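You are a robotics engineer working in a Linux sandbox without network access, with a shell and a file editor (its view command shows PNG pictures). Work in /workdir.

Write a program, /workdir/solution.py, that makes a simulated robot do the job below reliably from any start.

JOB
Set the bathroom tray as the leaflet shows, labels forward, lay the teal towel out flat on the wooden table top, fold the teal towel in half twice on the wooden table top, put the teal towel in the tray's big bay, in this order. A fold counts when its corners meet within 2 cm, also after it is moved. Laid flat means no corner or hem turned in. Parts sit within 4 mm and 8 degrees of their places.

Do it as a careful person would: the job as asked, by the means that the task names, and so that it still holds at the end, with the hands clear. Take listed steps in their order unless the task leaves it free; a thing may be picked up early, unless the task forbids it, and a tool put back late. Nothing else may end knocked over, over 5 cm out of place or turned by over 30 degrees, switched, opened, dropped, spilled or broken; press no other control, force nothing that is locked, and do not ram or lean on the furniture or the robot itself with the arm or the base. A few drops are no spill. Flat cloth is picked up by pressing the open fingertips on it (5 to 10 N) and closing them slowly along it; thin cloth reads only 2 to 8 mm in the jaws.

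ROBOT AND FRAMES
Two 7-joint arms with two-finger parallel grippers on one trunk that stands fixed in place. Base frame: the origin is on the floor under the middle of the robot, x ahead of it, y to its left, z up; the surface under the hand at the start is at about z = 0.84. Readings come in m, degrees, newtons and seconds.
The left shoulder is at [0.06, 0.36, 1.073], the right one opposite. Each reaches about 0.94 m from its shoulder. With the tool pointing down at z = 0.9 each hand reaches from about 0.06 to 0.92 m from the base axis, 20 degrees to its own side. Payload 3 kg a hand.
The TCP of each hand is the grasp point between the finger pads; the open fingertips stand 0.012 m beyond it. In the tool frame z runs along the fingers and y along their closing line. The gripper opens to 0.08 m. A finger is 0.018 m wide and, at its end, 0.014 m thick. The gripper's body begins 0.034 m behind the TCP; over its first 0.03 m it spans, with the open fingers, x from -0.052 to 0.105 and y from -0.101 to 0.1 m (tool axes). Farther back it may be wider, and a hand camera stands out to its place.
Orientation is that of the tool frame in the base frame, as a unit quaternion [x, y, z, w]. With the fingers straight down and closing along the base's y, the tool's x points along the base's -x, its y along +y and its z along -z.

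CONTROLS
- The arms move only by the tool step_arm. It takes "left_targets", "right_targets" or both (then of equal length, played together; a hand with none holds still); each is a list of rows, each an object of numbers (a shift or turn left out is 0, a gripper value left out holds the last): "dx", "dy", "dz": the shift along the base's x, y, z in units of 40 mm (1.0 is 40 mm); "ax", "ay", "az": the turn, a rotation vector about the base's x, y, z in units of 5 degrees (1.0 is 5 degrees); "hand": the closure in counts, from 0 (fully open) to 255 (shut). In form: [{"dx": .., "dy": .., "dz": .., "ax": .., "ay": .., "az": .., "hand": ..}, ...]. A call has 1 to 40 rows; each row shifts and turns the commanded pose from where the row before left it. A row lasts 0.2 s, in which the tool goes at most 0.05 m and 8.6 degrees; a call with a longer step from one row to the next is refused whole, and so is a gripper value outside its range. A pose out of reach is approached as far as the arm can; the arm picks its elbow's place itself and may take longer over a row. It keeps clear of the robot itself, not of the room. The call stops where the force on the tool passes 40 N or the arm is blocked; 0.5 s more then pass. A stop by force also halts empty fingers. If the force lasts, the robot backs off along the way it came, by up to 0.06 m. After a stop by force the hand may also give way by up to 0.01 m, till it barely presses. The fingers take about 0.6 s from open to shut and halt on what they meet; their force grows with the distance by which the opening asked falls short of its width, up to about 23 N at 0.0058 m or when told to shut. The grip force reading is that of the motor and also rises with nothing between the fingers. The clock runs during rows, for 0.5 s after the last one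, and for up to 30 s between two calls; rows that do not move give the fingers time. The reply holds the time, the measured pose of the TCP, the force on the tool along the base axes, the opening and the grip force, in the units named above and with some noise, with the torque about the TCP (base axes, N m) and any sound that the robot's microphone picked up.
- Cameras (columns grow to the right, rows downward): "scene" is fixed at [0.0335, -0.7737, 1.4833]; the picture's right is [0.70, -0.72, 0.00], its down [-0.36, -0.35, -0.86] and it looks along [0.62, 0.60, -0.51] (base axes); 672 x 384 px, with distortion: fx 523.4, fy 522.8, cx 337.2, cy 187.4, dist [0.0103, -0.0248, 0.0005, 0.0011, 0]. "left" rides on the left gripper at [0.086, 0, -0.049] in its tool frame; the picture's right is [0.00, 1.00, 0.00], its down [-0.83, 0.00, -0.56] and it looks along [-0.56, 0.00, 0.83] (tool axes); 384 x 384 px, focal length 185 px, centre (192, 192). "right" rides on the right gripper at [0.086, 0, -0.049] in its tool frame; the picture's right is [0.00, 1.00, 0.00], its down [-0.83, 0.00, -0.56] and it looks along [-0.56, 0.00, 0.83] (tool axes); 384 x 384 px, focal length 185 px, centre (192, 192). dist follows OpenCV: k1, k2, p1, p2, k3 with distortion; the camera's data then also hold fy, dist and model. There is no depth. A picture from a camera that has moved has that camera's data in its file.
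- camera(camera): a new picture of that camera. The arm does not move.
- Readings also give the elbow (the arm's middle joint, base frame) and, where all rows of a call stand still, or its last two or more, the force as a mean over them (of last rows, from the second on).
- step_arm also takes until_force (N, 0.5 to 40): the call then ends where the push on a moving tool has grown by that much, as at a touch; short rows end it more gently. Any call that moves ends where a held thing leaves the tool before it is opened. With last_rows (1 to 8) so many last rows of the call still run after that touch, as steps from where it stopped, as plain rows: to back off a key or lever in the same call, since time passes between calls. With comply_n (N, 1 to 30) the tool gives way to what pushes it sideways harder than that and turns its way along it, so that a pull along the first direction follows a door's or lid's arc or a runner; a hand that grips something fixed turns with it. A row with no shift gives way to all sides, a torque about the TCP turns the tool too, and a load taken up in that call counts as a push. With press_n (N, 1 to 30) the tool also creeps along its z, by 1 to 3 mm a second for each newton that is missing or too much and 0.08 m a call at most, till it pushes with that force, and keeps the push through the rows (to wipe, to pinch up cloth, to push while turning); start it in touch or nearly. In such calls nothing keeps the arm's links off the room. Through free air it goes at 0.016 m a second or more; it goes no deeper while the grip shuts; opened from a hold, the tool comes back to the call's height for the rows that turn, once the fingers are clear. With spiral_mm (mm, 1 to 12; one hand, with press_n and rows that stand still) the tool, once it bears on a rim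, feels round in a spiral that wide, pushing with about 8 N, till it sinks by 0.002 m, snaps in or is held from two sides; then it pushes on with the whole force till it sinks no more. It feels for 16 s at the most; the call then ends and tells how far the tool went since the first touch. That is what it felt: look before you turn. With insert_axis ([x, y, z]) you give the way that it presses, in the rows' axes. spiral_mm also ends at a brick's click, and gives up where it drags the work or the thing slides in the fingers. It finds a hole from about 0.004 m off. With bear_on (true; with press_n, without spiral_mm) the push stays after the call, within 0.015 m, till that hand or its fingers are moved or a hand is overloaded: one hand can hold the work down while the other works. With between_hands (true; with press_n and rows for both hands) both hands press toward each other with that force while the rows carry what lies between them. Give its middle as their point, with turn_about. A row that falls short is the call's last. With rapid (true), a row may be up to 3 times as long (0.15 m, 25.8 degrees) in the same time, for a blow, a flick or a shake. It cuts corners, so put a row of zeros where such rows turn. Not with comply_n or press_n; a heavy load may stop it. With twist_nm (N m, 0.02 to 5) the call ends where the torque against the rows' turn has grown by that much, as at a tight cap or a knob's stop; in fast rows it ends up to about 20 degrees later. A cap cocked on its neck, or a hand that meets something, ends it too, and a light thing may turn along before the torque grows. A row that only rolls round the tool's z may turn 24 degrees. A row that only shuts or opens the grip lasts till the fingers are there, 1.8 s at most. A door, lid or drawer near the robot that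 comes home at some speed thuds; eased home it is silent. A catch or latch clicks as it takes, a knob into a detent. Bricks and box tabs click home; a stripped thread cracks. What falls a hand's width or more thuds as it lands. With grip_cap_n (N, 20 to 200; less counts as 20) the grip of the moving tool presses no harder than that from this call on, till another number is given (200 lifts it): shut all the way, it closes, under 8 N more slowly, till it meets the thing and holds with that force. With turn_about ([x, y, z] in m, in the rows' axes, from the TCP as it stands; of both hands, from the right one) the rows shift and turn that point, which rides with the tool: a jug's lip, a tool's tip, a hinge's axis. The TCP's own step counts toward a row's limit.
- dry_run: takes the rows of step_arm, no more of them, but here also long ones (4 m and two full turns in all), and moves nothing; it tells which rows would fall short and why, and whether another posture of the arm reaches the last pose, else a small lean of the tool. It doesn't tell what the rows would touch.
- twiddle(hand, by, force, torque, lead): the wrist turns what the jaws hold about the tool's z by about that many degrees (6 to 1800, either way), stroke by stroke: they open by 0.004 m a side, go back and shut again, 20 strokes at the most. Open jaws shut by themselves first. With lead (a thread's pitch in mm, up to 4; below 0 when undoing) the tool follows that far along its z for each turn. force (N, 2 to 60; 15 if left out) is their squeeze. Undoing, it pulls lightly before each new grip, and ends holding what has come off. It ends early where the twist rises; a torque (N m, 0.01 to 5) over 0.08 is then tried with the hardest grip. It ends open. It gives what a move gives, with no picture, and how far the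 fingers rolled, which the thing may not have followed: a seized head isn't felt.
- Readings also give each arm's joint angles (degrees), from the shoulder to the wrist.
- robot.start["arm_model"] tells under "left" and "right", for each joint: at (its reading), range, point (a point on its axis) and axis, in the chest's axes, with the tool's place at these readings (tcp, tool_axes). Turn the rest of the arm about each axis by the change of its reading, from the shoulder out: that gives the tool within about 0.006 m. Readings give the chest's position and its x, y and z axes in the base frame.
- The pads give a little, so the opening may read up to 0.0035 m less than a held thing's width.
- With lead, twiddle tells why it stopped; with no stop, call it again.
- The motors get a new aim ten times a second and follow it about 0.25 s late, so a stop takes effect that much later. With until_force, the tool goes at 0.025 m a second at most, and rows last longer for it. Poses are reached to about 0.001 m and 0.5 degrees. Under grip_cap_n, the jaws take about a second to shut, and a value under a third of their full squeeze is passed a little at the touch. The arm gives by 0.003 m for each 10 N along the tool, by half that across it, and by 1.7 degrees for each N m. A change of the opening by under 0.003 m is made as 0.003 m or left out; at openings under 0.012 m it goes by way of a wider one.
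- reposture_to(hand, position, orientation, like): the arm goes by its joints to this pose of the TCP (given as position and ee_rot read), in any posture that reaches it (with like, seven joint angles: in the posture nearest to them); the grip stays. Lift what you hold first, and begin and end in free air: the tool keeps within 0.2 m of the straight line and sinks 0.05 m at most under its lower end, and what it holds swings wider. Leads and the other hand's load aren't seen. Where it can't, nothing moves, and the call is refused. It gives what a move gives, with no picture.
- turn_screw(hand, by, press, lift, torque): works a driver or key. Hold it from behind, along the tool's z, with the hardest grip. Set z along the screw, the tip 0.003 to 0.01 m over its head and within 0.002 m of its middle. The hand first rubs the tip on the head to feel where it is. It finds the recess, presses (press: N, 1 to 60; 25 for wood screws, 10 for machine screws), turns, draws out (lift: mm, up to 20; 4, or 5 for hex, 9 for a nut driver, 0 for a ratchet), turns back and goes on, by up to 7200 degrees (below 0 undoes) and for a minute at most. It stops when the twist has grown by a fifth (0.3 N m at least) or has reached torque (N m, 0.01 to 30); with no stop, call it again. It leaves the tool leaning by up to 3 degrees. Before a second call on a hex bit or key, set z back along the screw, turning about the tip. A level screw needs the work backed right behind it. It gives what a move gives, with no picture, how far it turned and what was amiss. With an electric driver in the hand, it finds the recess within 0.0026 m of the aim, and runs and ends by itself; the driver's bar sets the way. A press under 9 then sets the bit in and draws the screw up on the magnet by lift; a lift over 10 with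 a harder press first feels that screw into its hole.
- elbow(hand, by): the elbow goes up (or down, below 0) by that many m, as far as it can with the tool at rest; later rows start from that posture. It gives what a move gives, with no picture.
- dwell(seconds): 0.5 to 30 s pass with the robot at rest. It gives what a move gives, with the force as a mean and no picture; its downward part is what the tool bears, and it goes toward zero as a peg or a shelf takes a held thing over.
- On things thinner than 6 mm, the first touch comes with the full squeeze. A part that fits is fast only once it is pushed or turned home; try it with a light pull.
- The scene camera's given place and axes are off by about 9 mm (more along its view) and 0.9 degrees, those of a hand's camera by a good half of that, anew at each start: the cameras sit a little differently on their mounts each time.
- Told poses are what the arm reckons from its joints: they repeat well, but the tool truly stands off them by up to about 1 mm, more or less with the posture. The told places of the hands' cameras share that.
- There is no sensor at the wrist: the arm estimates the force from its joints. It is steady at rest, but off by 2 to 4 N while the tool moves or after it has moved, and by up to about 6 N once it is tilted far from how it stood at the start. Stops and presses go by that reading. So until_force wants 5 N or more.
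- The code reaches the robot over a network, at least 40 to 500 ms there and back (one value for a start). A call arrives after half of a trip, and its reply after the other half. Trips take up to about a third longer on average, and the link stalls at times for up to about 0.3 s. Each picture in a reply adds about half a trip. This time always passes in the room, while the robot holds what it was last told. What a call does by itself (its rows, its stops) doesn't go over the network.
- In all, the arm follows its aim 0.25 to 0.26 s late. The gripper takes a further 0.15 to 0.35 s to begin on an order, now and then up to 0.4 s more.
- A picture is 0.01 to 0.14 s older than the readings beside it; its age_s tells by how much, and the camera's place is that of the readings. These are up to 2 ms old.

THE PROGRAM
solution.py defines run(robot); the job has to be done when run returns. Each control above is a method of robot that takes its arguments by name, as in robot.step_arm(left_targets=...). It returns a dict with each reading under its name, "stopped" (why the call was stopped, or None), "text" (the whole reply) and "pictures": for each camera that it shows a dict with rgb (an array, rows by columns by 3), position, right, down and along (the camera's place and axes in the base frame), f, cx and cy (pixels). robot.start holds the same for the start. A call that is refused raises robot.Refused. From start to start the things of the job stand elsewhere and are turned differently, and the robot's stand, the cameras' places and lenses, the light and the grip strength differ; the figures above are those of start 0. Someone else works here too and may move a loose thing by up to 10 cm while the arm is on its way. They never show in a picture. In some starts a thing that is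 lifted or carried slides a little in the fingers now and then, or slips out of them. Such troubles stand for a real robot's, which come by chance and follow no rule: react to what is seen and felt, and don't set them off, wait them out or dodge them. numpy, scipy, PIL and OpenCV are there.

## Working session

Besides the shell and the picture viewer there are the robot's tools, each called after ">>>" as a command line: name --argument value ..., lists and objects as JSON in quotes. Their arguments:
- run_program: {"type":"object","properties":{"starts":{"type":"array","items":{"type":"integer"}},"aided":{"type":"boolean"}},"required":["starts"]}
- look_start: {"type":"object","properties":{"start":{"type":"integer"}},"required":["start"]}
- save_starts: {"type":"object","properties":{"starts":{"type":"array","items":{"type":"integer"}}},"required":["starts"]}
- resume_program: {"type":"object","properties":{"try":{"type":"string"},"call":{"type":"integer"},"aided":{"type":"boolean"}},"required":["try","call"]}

Start 0 reads:
time: 0.0
left_position: [0.5848, 0.1154, 1.1341]
left_ee_rot: [-0.001, 1.0, 0.0, 0.0]
left_ft_force: [0.0, 0.0, 0.0]
left_moment: [0.0, 0.0, 0.0]
left_width: 0.08
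left_gripper_force: 0.1
left_joint angles: [20.5, 3.3, 4.6, 105.0, -0.3, 71.7, 25.3]
left_elbow: [0.1519, 0.3191, 1.384]
right_position: [0.5284, -0.3258, 1.1881]
right_ee_rot: [0.0, 1.0, 0.0, 0.0]
right_ft_force: [0.0, 0.0, 0.0]
right_moment: [0.0, 0.0, 0.0]
right_width: 0.08
right_gripper_force: 0.1
right_joint angles: [-1.3, -16.7, 4.8, 119.4, 1.4, 77.2, 2.9]
right_elbow: [0.0478, -0.3529, 1.3989]
chest position: [-0.0001, -0.0, 1.0729]
chest axes: [[1.0, 0.0004, 0.0], [-0.0004, 1.0, 0.0], [0.0, 0.0, 1.0]]
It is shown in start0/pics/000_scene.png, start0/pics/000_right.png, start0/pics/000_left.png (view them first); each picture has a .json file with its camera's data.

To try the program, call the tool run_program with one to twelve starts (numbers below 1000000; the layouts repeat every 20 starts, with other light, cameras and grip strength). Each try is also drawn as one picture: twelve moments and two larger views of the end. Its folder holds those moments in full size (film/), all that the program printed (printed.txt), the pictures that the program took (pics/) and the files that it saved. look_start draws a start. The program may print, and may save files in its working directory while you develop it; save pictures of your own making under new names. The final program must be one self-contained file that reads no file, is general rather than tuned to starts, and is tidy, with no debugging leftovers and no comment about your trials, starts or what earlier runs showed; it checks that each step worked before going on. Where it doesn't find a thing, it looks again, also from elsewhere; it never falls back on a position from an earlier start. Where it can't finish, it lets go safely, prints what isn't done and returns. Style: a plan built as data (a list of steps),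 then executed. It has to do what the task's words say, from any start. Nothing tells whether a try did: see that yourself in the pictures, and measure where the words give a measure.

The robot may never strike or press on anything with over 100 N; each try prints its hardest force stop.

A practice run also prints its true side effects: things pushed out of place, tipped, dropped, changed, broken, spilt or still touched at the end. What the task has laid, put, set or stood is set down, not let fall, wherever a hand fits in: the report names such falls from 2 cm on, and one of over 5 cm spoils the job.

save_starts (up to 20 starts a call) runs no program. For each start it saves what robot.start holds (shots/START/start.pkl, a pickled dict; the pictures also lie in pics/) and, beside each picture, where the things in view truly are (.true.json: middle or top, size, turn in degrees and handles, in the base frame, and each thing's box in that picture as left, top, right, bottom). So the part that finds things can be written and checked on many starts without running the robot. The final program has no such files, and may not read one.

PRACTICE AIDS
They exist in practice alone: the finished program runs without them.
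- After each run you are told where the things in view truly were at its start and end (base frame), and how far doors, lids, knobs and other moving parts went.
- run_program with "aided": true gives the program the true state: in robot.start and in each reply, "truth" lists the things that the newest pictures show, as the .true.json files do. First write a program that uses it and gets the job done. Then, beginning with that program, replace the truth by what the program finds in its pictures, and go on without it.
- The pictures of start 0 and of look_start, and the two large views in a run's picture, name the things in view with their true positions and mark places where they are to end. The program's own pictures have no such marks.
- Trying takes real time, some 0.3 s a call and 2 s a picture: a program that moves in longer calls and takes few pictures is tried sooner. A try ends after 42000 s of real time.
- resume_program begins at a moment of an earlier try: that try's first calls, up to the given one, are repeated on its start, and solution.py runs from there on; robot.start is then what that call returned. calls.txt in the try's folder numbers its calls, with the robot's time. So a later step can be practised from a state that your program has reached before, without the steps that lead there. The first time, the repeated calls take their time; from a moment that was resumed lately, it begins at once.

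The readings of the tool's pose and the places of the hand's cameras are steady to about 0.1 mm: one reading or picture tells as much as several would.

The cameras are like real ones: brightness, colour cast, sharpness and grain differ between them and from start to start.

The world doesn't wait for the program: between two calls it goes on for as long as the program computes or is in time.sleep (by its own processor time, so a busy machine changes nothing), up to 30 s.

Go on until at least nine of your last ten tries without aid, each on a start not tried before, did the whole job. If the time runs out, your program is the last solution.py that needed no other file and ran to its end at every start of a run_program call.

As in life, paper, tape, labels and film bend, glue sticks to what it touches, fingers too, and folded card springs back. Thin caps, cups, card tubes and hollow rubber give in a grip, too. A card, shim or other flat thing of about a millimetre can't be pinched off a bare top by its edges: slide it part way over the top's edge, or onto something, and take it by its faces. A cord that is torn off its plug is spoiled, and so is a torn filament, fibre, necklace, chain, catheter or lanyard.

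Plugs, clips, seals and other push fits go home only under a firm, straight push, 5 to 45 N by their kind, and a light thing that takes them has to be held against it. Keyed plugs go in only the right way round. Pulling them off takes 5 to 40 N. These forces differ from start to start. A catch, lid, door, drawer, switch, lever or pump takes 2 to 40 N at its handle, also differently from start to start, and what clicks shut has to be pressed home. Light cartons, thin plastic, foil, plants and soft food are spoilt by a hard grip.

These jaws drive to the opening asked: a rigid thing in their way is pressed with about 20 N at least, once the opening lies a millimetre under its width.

```bash
cd /workdir && ls -laR . | head -60 && cat start0/pics/*.json | head -150; nproc; free -g; python3 -c "import cv2, numpy, scipy; print(cv2.__version__, numpy.__version__, scipy.__version__)"
```

```text
.:
total 16
drwxr-xr-x  4 agent agent 4096 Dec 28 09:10 .
drwxr-xr-x 22 root  root  4096 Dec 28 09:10 ..
drwxr-xr-x  2 agent agent 4096 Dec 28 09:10 pics
drwxr-xr-x  3 agent agent 4096 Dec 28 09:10 start0

./pics:
total 8
drwxr-xr-x 2 agent agent 4096 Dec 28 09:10 .
drwxr-xr-x 4 agent agent 4096 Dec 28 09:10 ..

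./start0:
total 12
drwxr-xr-x 3 agent agent 4096 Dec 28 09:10 .
drwxr-xr-x 4 agent agent 4096 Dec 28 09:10 ..
drwxr-xr-x 2 agent agent 4096 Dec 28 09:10 pics

./start0/pics:
total 920
drwxr-xr-x 2 agent agent   4096 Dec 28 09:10 .
drwxr-xr-x 3 agent agent   4096 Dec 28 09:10 ..
-rw-r--r-- 1 agent agent    195 Jan  1  1970 000_left.json
-rw-r--r-- 1 agent agent 228611 Jan  1  1970 000_left.png
-rw-r--r-- 1 agent agent    193 Jan  1  1970 000_right.json
-rw-r--r-- 1 agent agent 246577 Jan  1  1970 000_right.png
-rw-r--r-- 1 agent agent    276 Jan  1  1970 000_scene.json
-rw-r--r-- 1 agent agent 440169 Jan  1  1970 000_scene.png
{"position": [0.4984, 0.1165, 1.1821], "right": [-0.0018, 1.0, 0.0002], "down": [0.8273, 0.0015, 0.5619], "along": [0.5619, 0.0011, -0.8273], "f": 185.3, "cx": 192.0, "cy": 192.0, "age_s": 0.023}{"position": [0.4412, -0.3261, 1.2364], "right": [-0.0008, 1.0, 0.0], "down": [0.8267, 0.0007, 0.5628], "along": [0.5628, 0.0005, -0.8267], "f": 185.3, "cx": 192.0, "cy": 192.0, "age_s": 0.037}{"position": [0.0335, -0.7737, 1.4833], "right": [0.6958, -0.7182, 0.0], "down": [-0.3627, -0.3514, -0.8631], "along": [0.6199, 0.6006, -0.505], "f": 523.4, "cx": 337.2, "cy": 187.4, "fy": 522.8, "dist": [0.0103, -0.0248, 0.0005, 0.0011, 0], "model": "radial", "age_s": 0.026}2
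               total        used        free      shared  buff/cache   available
Mem:               3           0           3           0           0           3
Swap:              0           0           0
4.12.0 2.3.5 1.16.1
```

View /workdir/start0/pics/000_scene.png

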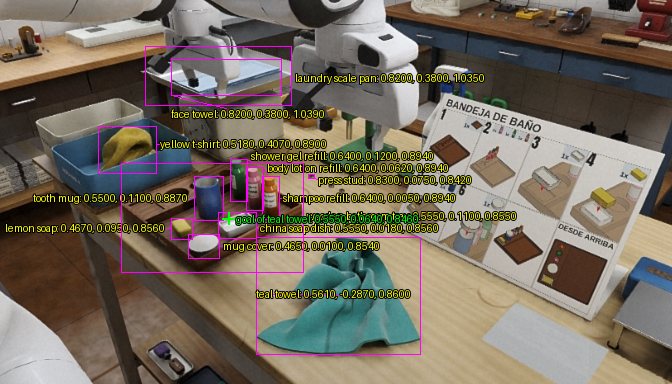

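View /workdir/start0/pics/000_right.png

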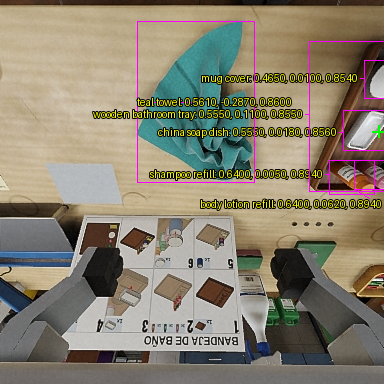

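View /workdir/start0/pics/000_left.png

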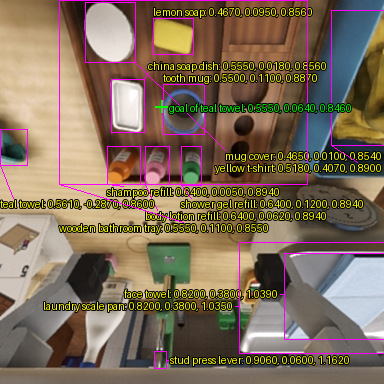

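>>> save_starts --starts '[0,1,2,3,4,5,6,7,8,9,10,11,12,13,14,15,16,17,18,19]'

```text
shots/0: start.pkl, pics/000_scene.true.json, pics/000_right.true.json, pics/000_left.true.json
shots/1: start.pkl, pics/000_scene.true.json, pics/000_right.true.json, pics/000_left.true.json
shots/2: start.pkl, pics/000_scene.true.json, pics/000_right.true.json, pics/000_left.true.json
shots/3: start.pkl, pics/000_scene.true.json, pics/000_right.true.json, pics/000_left.true.json
shots/4: start.pkl, pics/000_scene.true.json, pics/000_right.true.json, pics/000_left.true.json
shots/5: start.pkl, pics/000_scene.true.json, pics/000_right.true.json, pics/000_left.true.json
shots/6: start.pkl, pics/000_scene.true.json, pics/000_right.true.json, pics/000_left.true.json
shots/7: start.pkl, pics/000_scene.true.json, pics/000_right.true.json, pics/000_left.true.json
shots/8: start.pkl, pics/000_scene.true.json, pics/000_right.true.json, pics/000_left.true.json
shots/9: start.pkl, pics/000_scene.true.json, pics/000_right.true.json, pics/000_left.true.json
shots/10: start.pkl, pics/000_scene.true.json, pics/000_right.true.json, pics/000_left.true.json
shots/11: start.pkl, pics/000_scene.true.json, pics/000_right.true.json, pics/000_left.true.json
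shots/12: start.pkl, pics/000_scene.true.json, pics/000_right.true.json, pics/000_left.true.json
shots/13: start.pkl, pics/000_scene.true.json, pics/000_right.true.json, pics/000_left.true.json
shots/14: start.pkl, pics/000_scene.true.json, pics/000_right.true.json, pics/000_left.true.json
shots/15: start.pkl, pics/000_scene.true.json, pics/000_right.true.json, pics/000_left.true.json
shots/16: start.pkl, pics/000_scene.true.json, pics/000_right.true.json, pics/000_left.true.json
shots/17: start.pkl, pics/000_scene.true.json, pics/000_right.true.json, pics/000_left.true.json
shots/18: start.pkl, pics/000_scene.true.json, pics/000_right.true.json, pics/000_left.true.json
shots/19: start.pkl, pics/000_scene.true.json, pics/000_right.true.json, pics/000_left.true.json
```

```bash
cd /workdir && ls shots/0 shots/0/pics && for c in scene right left; do echo $c; cat shots/0/pics/000_$c.true.json; echo; done; python3 -c "
import pickle
d=pickle.load(open('shots/0/start.pkl','rb'))
for k,v in d.items():
    if k=='pictures':
        for c,p in v.items(): print(c,{a:(b if a!='rgb' else b.shape) for a,b in p.items()})
    else: print(k,':',v)
"
```

```text
shots/0:
pics
start.pkl

shots/0/pics:
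000_left.json
000_left.png
000_left.true.json
000_right.json
000_right.png
000_right.true.json
000_scene.json
000_scene.png
000_scene.true.json
scene
{"time_s": 0.0, "things": [{"name": "shampoo refill", "centre": [0.64, 0.005, 0.894], "size": [0.032, 0.032, 0.096], "yaw": -60.0, "tilt": 0, "foot_top_z": [0.846, 0.942], "box": [262, 176, 279, 219]}, {"name": "shower gel refill", "centre": [0.64, 0.12, 0.894], "size": [0.032, 0.032, 0.096], "yaw": -125.0, "tilt": 0, "foot_top_z": [0.846, 0.942], "box": [230, 159, 247, 201]}, {"name": "body lotion refill", "centre": [0.64, 0.062, 0.894], "size": [0.032, 0.032, 0.096], "yaw": -70.0, "tilt": 0, "foot_top_z": [0.846, 0.942], "box": [246, 167, 263, 210]}, {"name": "tooth mug", "centre": [0.55, 0.11, 0.887], "size": [0.054, 0.054, 0.082], "yaw": -90.0, "tilt": 0, "foot_top_z": [0.846, 0.928], "box": [194, 176, 223, 220]}, {"name": "china soap dish", "centre": [0.555, 0.018, 0.856], "size": [0.072, 0.046, 0.02], "yaw": -10.0, "tilt": 0, "foot_top_z": [0.846, 0.866], "box": [218, 212, 256, 238]}, {"name": "lemon soap", "centre": [0.467, 0.095, 0.856], "size": [0.052, 0.03, 0.02], "yaw": -102.0, "tilt": 0, "foot_top_z": [0.846, 0.866], "box": [171, 218, 192, 239]}, {"name": "mug cover", "centre": [0.465, 0.01, 0.854], "size": [0.06, 0.06, 0.016], "yaw": -90.0, "tilt": 0, "foot_top_z": [0.846, 0.862], "box": [188, 234, 219, 258]}, {"name": "teal towel", "centre": [0.561, -0.287, 0.86], "corners": [[0.389, -0.252, 0.843], [0.515, -0.417, 0.862], [0.661, -0.309, 0.847], [0.647, -0.192, 0.864]], "top_z": 0.909, "own_corners": [[0.641, -0.198, 0.843], [0.567, -0.272, 0.843], [0.389, -0.252, 0.843], [0.569, -0.449, 0.843]], "lies_open": 0.35, "box": [256, 237, 420, 354]}, {"name": "wooden table top", "top": [0.795, -0.3, 0.84], "size":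 [1.68, 0.83], "yaw": -90.0}, {"name": "tray's big bay", "top": [0.555, 0.064, 0.846], "size": [0.192, 0.264], "yaw": -90.0}, {"name": "wooden bathroom tray", "centre": [0.555, 0.11, 0.855], "size": [0.3, 0.28, 0.03], "yaw": -90.0, "tilt": 0, "foot_top_z": [0.84, 0.87], "box": [121, 163, 303, 272]}, {"name": "stud press lever", "centre": [0.906, 0.06, 1.162], "handles": [[0.85, 0.06, 1.22]], "moves": "turns", "axis": [0.0, -1.0, 0.0], "pivot": [1.05, 0.06, 1.055], "now": -0.0, "shut_open": [0.0, 38.0]}, {"name": "face towel", "centre": [0.82, 0.38, 1.039], "corners": [[0.688, 0.445, 1.037], [0.691, 0.316, 1.037], [0.952, 0.314, 1.037], [0.949, 0.444, 1.037]], "top_z": 1.046, "own_corners": [[0.952, 0.314, 1.037], [0.951, 0.319, 1.042], [0.69, 0.32, 1.043], [0.691, 0.316, 1.037]], "lies_open": 0.52, "box": [171, 59, 281, 95]}, {"name": "laundry scale pan", "centre": [0.82, 0.38, 1.035], "moves": "slides", "axis": [0.0, 0.0, -1.0], "now": 0.0003, "shut_open": [0.0, 0.03], "box": [145, 46, 291, 105]}, {"name": "press stud", "centre": [0.83, 0.075, 0.842], "size": [0.015, 0.015, 0.005], "yaw": 90.0, "tilt": 0, "foot_top_z": [0.84, 0.845], "box": [308, 174, 314, 178]}, {"name": "yellow t-shirt", "centre": [0.518, 0.407, 0.89], "corners": [[0.403, 0.357, 0.867], [0.46, 0.311, 0.892], [0.616, 0.477, 0.86], [0.572, 0.506, 0.863]], "top_z": 0.973, "own_corners": [[0.51, 0.487, 0.858], [0.521, 0.416, 0.857], [0.42, 0.358, 0.857], [0.594, 0.462, 0.857]], "lies_open": 0.2, "neck": [0.494, 0.32, 0.864], "box": [98, 126, 156, 173]}]}
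right
{"time_s": 0.0, "things": [{"name": "shampoo refill", "centre": [0.64, 0.005, 0.894], "size": [0.032, 0.032, 0.096], "yaw": -60.0, "tilt": 0, "foot_top_z": [0.846, 0.942], "box": [329, 160, 374, 194]}, {"name": "shower gel refill", "centre": [0.64, 0.12, 0.894], "size": [0.032, 0.032, 0.096], "yaw": -125.0, "tilt": 0, "foot_top_z": [0.846, 0.942]}, {"name": "body lotion refill", "centre": [0.64, 0.062, 0.894], "size": [0.032, 0.032, 0.096], "yaw": -70.0, "tilt": 0, "foot_top_z": [0.846, 0.942], "box": [354, 160, 384, 189]}, {"name": "tooth mug", "centre": [0.55, 0.11, 0.887], "size": [0.054, 0.054, 0.082], "yaw": -90.0, "tilt": 0, "foot_top_z": [0.846, 0.928]}, {"name": "china soap dish", "centre": [0.555, 0.018, 0.856], "size": [0.072, 0.046, 0.02], "yaw": -10.0, "tilt": 0, "foot_top_z": [0.846, 0.866], "box": [343, 110, 384, 150]}, {"name": "lemon soap", "centre": [0.467, 0.095, 0.856], "size": [0.052, 0.03, 0.02], "yaw": -102.0, "tilt": 0, "foot_top_z": [0.846, 0.866]}, {"name": "mug cover", "centre": [0.465, 0.01, 0.854], "size": [0.06, 0.06, 0.016], "yaw": -90.0, "tilt": 0, "foot_top_z": [0.846, 0.862], "box": [364, 60, 384, 98]}, {"name": "teal towel", "centre": [0.561, -0.287, 0.86], "corners": [[0.389, -0.252, 0.843], [0.515, -0.417, 0.862], [0.661, -0.309, 0.847], [0.647, -0.192, 0.864]], "top_z": 0.909, "own_corners": [[0.641, -0.198, 0.843], [0.567, -0.272, 0.843], [0.389, -0.252, 0.843], [0.569, -0.449, 0.843]], "lies_open": 0.35, "box": [137, 21, 254, 182]}, {"name": "wooden table top", "top": [0.795, -0.3, 0.84], "size": [1.68, 0.83], "yaw": -90.0}, {"name": "tray's big bay", "top": [0.555, 0.064, 0.846], "size": [0.192, 0.264], "yaw": -90.0}, {"name": "wooden bathroom tray", "centre": [0.555, 0.11, 0.855], "size": [0.3, 0.28, 0.03], "yaw": -90.0, "tilt":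 0, "foot_top_z": [0.84, 0.87], "box": [309, 41, 384, 191]}, {"name": "stud press lever", "centre": [0.906, 0.06, 1.162], "handles": [[0.85, 0.06, 1.22]], "moves": "turns", "axis": [0.0, -1.0, 0.0], "pivot": [1.05, 0.06, 1.055], "now": -0.0, "shut_open": [0.0, 38.0]}, {"name": "face towel", "centre": [0.82, 0.38, 1.039], "corners": [[0.688, 0.445, 1.037], [0.691, 0.316, 1.037], [0.952, 0.314, 1.037], [0.949, 0.444, 1.037]], "top_z": 1.046, "own_corners": [[0.952, 0.314, 1.037], [0.951, 0.319, 1.042], [0.69, 0.32, 1.043], [0.691, 0.316, 1.037]], "lies_open": 0.52}, {"name": "laundry scale pan", "centre": [0.82, 0.38, 1.035], "moves": "slides", "axis": [0.0, 0.0, -1.0], "now": 0.0003, "shut_open": [0.0, 0.03]}, {"name": "press stud", "centre": [0.83, 0.075, 0.842], "size": [0.015, 0.015, 0.005], "yaw": 90.0, "tilt": 0, "foot_top_z": [0.84, 0.845]}, {"name": "yellow t-shirt", "centre": [0.518, 0.407, 0.89], "corners": [[0.403, 0.357, 0.867], [0.46, 0.311, 0.892], [0.616, 0.477, 0.86], [0.572, 0.506, 0.863]], "top_z": 0.973, "own_corners": [[0.51, 0.487, 0.858], [0.521, 0.416, 0.857], [0.42, 0.358, 0.857], [0.594, 0.462, 0.857]], "lies_open": 0.2, "neck": [0.494, 0.32, 0.864]}]}
left
{"time_s": 0.0, "things": [{"name": "shampoo refill", "centre": [0.64, 0.005, 0.894], "size": [0.032, 0.032, 0.096], "yaw": -60.0, "tilt": 0, "foot_top_z": [0.846, 0.942], "box": [107, 146, 140, 184]}, {"name": "shower gel refill", "centre": [0.64, 0.12, 0.894], "size": [0.032, 0.032, 0.096], "yaw": -125.0, "tilt": 0, "foot_top_z": [0.846, 0.942], "box": [181, 146, 201, 185]}, {"name": "body lotion refill", "centre": [0.64, 0.062, 0.894], "size": [0.032, 0.032, 0.096], "yaw": -70.0, "tilt": 0, "foot_top_z": [0.846, 0.942], "box": [145, 146, 169, 184]}, {"name": "tooth mug", "centre": [0.55, 0.11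, 0.887], "size": [0.054, 0.054, 0.082], "yaw": -90.0, "tilt": 0, "foot_top_z": [0.846, 0.928], "box": [163, 84, 204, 134]}, {"name": "china soap dish", "centre": [0.555, 0.018, 0.856], "size": [0.072, 0.046, 0.02], "yaw": -10.0, "tilt": 0, "foot_top_z": [0.846, 0.866], "box": [111, 79, 144, 132]}, {"name": "lemon soap", "centre": [0.467, 0.095, 0.856], "size": [0.052, 0.03, 0.02], "yaw": -102.0, "tilt": 0, "foot_top_z": [0.846, 0.866], "box": [153, 18, 193, 54]}, {"name": "mug cover", "centre": [0.465, 0.01, 0.854], "size": [0.06, 0.06, 0.016], "yaw": -90.0, "tilt": 0, "foot_top_z": [0.846, 0.862], "box": [85, 2, 135, 62]}, {"name": "teal towel", "centre": [0.561, -0.287, 0.86], "corners": [[0.389, -0.252, 0.843], [0.515, -0.417, 0.862], [0.661, -0.309, 0.847], [0.647, -0.192, 0.864]], "top_z": 0.909, "own_corners": [[0.641, -0.198, 0.843], [0.567, -0.272, 0.843], [0.389, -0.252, 0.843], [0.569, -0.449, 0.843]], "lies_open": 0.35, "box": [0, 129, 27, 165]}, {"name": "wooden table top", "top": [0.795, -0.3, 0.84], "size": [1.68, 0.83], "yaw": -90.0}, {"name": "tray's big bay", "top": [0.555, 0.064, 0.846], "size": [0.192, 0.264], "yaw": -90.0}, {"name": "wooden bathroom tray", "centre": [0.555, 0.11, 0.855], "size": [0.3, 0.28, 0.03], "yaw": -90.0, "tilt": 0, "foot_top_z": [0.84, 0.87], "box": [59, 0, 307, 184]}, {"name": "stud press lever", "centre": [0.906, 0.06, 1.162], "handles": [[0.85, 0.06, 1.22]], "moves": "turns", "axis": [0.0, -1.0, 0.0], "pivot": [1.05, 0.06, 1.055], "now": -0.0, "shut_open": [0.0, 38.0], "box": [154, 351, 166, 368]}, {"name": "face towel", "centre": [0.82, 0.38, 1.039], "corners": [[0.688, 0.445, 1.037], [0.691, 0.316, 1.037], [0.952, 0.314, 1.037], [0.949, 0.444, 1.037]], "top_z": 1.046, "own_corners": [[0.952, 0.314, 1.037], [0.951, 0.319,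 1.042], [0.69, 0.32, 1.043], [0.691, 0.316, 1.037]], "lies_open": 0.52, "box": [284, 253, 384, 339]}, {"name": "laundry scale pan", "centre": [0.82, 0.38, 1.035], "moves": "slides", "axis": [0.0, 0.0, -1.0], "now": 0.0003, "shut_open": [0.0, 0.03], "box": [239, 242, 384, 353]}, {"name": "press stud", "centre": [0.83, 0.075, 0.842], "size": [0.015, 0.015, 0.005], "yaw": 90.0, "tilt": 0, "foot_top_z": [0.84, 0.845]}, {"name": "yellow t-shirt", "centre": [0.518, 0.407, 0.89], "corners": [[0.403, 0.357, 0.867], [0.46, 0.311, 0.892], [0.616, 0.477, 0.86], [0.572, 0.506, 0.863]], "top_z": 0.973, "own_corners": [[0.51, 0.487, 0.858], [0.521, 0.416, 0.857], [0.42, 0.358, 0.857], [0.594, 0.462, 0.857]], "lies_open": 0.2, "neck": [0.494, 0.32, 0.864], "box": [331, 10, 384, 145]}]}
stopped : None
text : time: 0.0
left_position: [0.5848, 0.1154, 1.1341]
left_ee_rot: [-0.001, 1.0, 0.0, 0.0]
left_ft_force: [0.0, 0.0, 0.0]
left_moment: [0.0, 0.0, 0.0]
left_width: 0.08
left_gripper_force: 0.1
left_joint angles: [20.5, 3.3, 4.6, 105.0, -0.3, 71.7, 25.3]
left_elbow: [0.1519, 0.3191, 1.384]
right_position: [0.5284, -0.3258, 1.1881]
right_ee_rot: [0.0, 1.0, 0.0, 0.0]
right_ft_force: [0.0, 0.0, 0.0]
right_moment: [0.0, 0.0, 0.0]
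right_width: 0.08
right_gripper_force: 0.1
right_joint angles: [-1.3, -16.7, 4.8, 119.4, 1.4, 77.2, 2.9]
right_elbow: [0.0478, -0.3529, 1.3989]
chest position: [-0.0001, -0.0, 1.0729]
chest axes: [[1.0, 0.0004, 0.0], [-0.0004, 1.0, 0.0], [0.0, 0.0, 1.0]]
time : 0.0
left_position : [0.5848, 0.1154, 1.1341]
left_ee_rot : [-0.001, 1.0, 0.0, 0.0]
left_ft_force : [0.0, 0.0, 0.0]
left_moment : [0.0, 0.0, 0.0]
left_width : 0.08
left_gripper_force : 0.1
left_joint angles : [20.5, 3.3, 4.6, 105.0, -0.3, 71.7, 25.3]
left_elbow : [0.1519, 0.3191, 1.384]
right_position : [0.5284, -0.3258, 1.1881]
right_ee_rot : [0.0, 1.0, 0.0, 0.0]
right_ft_force : [0.0, 0.0, 0.0]
right_moment : [0.0, 0.0, 0.0]
right_width : 0.08
right_gripper_force : 0.1
right_joint angles : [-1.3, -16.7, 4.8, 119.4, 1.4, 77.2, 2.9]
right_elbow : [0.0478, -0.3529, 1.3989]
chest position : [-0.0001, -0.0, 1.0729]
chest axes : [[1.0, 0.0004, 0.0], [-0.0004, 1.0, 0.0], [0.0, 0.0, 1.0]]
scene {'position': array([ 0.0335, -0.7737,  1.4833]), 'right': array([ 0.6958, -0.7182,  0.    ]), 'down': array([-0.3627, -0.3514, -0.8631]), 'along': array([ 0.6199,  0.6006, -0.505 ]), 'f': 523.4, 'cx': 337.2, 'cy': 187.4, 'fy': 522.8, 'dist': array([ 0.0103, -0.0248,  0.0005,  0.0011,  0.    ]), 'model': 'radial', 'age_s': 0.026, 'rgb': (384, 672, 3)}
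right {'position': array([ 0.4412, -0.3261,  1.2364]), 'right': array([-8.e-04,  1.e+00,  0.e+00]), 'down': array([8.267e-01, 7.000e-04, 5.628e-01]), 'along': array([ 5.628e-01,  5.000e-04, -8.267e-01]), 'f': 185.3, 'cx': 192.0, 'cy': 192.0, 'age_s': 0.037, 'rgb': (384, 384, 3)}
left {'position': array([0.4984, 0.1165, 1.1821]), 'right': array([-1.8e-03,  1.0e+00,  2.0e-04]), 'down': array([0.8273, 0.0015, 0.5619]), 'along': array([ 0.5619,  0.0011, -0.8273]), 'f': 185.3, 'cx': 192.0, 'cy': 192.0, 'age_s': 0.023, 'rgb': (384, 384, 3)}
arm_model : {'left': {'at': [20.53, 3.33, 4.6, 105.0, -0.28, 71.69, 25.26], 'range': [[-164.0, 164.0], [-99.0, 99.0], [-164.0, 164.0], [6.0, 174.0], [-164.0, 164.0], [-33.0, 179.0], [-209.0, 119.0]], 'point': [[0.06, 0.36, 0.0], [0.06, 0.36, 0.0], [0.0772, 0.3536, 0.3155], [0.1518, 0.3186, 0.3107], [0.5052, 0.1526, 0.2683], [0.5052, 0.1526, 0.2683], [0.5848, 0.1152, 0.1612]], 'axis': [[0.0, 0.0, -1.0], [0.3507, 0.9365, 0.0], [-0.0545, 0.0204, -0.9983], [0.4245, 0.9054, -0.0047], [-0.8589, 0.4043, 0.3144], [0.4259, 0.9048, -0.0001], [0.0003, -0.0001, 1.0]], 'slides': [False, False, False, False, False, False, False], 'tcp': [0.5848, 0.1152, 0.0612], 'tool_axes': [[-1.0, -0.0009, 0.0003], [-0.0009, 1.0, 0.0001], [-0.0003, 0.0001, -1.0]]}, 'right': {'at': [-1.29, -16.69, 4.75, 119.37, 1.39, 77.25, 2.95], 'range': [[-164.0, 164.0], [-99.0, 99.0], [-164.0, 164.0], [6.0, 174.0], [-164.0, 164.0], [-33.0, 179.0], [-209.0, 119.0]], 'point': [[0.06, -0.36, 0.0], [0.06, -0.36, 0.0], [-0.0307, -0.358, 0.3027], [0.0482, -0.3529, 0.3263], [0.4403, -0.3306, 0.3221], [0.4403, -0.3306, 0.3221], [0.5282, -0.3261, 0.2151]], 'axis': [[0.0, 0.0, 1.0], [0.0225, 0.9997, 0.0], [-0.2871, 0.0065, 0.9579], [-0.0569, 0.9981, -0.0238], [0.9741, 0.0503, -0.2204], [-0.0516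, 0.9987, -0.0001], [0.0003, -0.0001, -1.0]], 'slides': [False, False, False, False, False, False, False], 'tcp': [0.5282, -0.3261, 0.1151], 'tool_axes': [[-1.0, -0.0001, -0.0003], [-0.0001, 1.0, -0.0001], [0.0003, -0.0001, -1.0]]}}
```

```bash
cd /workdir && mkdir -p v && python3 -c "
import pickle, cv2, numpy as np
for g in range(5):
    rows=[]
    for s in range(4*g,4*g+4):
        d=pickle.load(open(f'shots/{s}/start.pkl','rb'))
        im=np.hstack([d['pictures'][c]['rgb'] for c in ['scene','right','left']])[:,:,::-1].copy()
        cv2.putText(im,str(s),(5,25),0,1,(0,255,255),2)
        rows.append(im)
    cv2.imwrite(f'v/starts{g}.png',np.vstack(rows))
d=pickle.load(open('shots/0/start.pkl','rb'))
im=d['pictures']['scene']['rgb'][:,:,::-1]
cv2.imwrite('v/s0.png',cv2.resize(im,None,fx=2.5,fy=2.5,interpolation=cv2.INTER_CUBIC))
"
```

```text
(no output)
```

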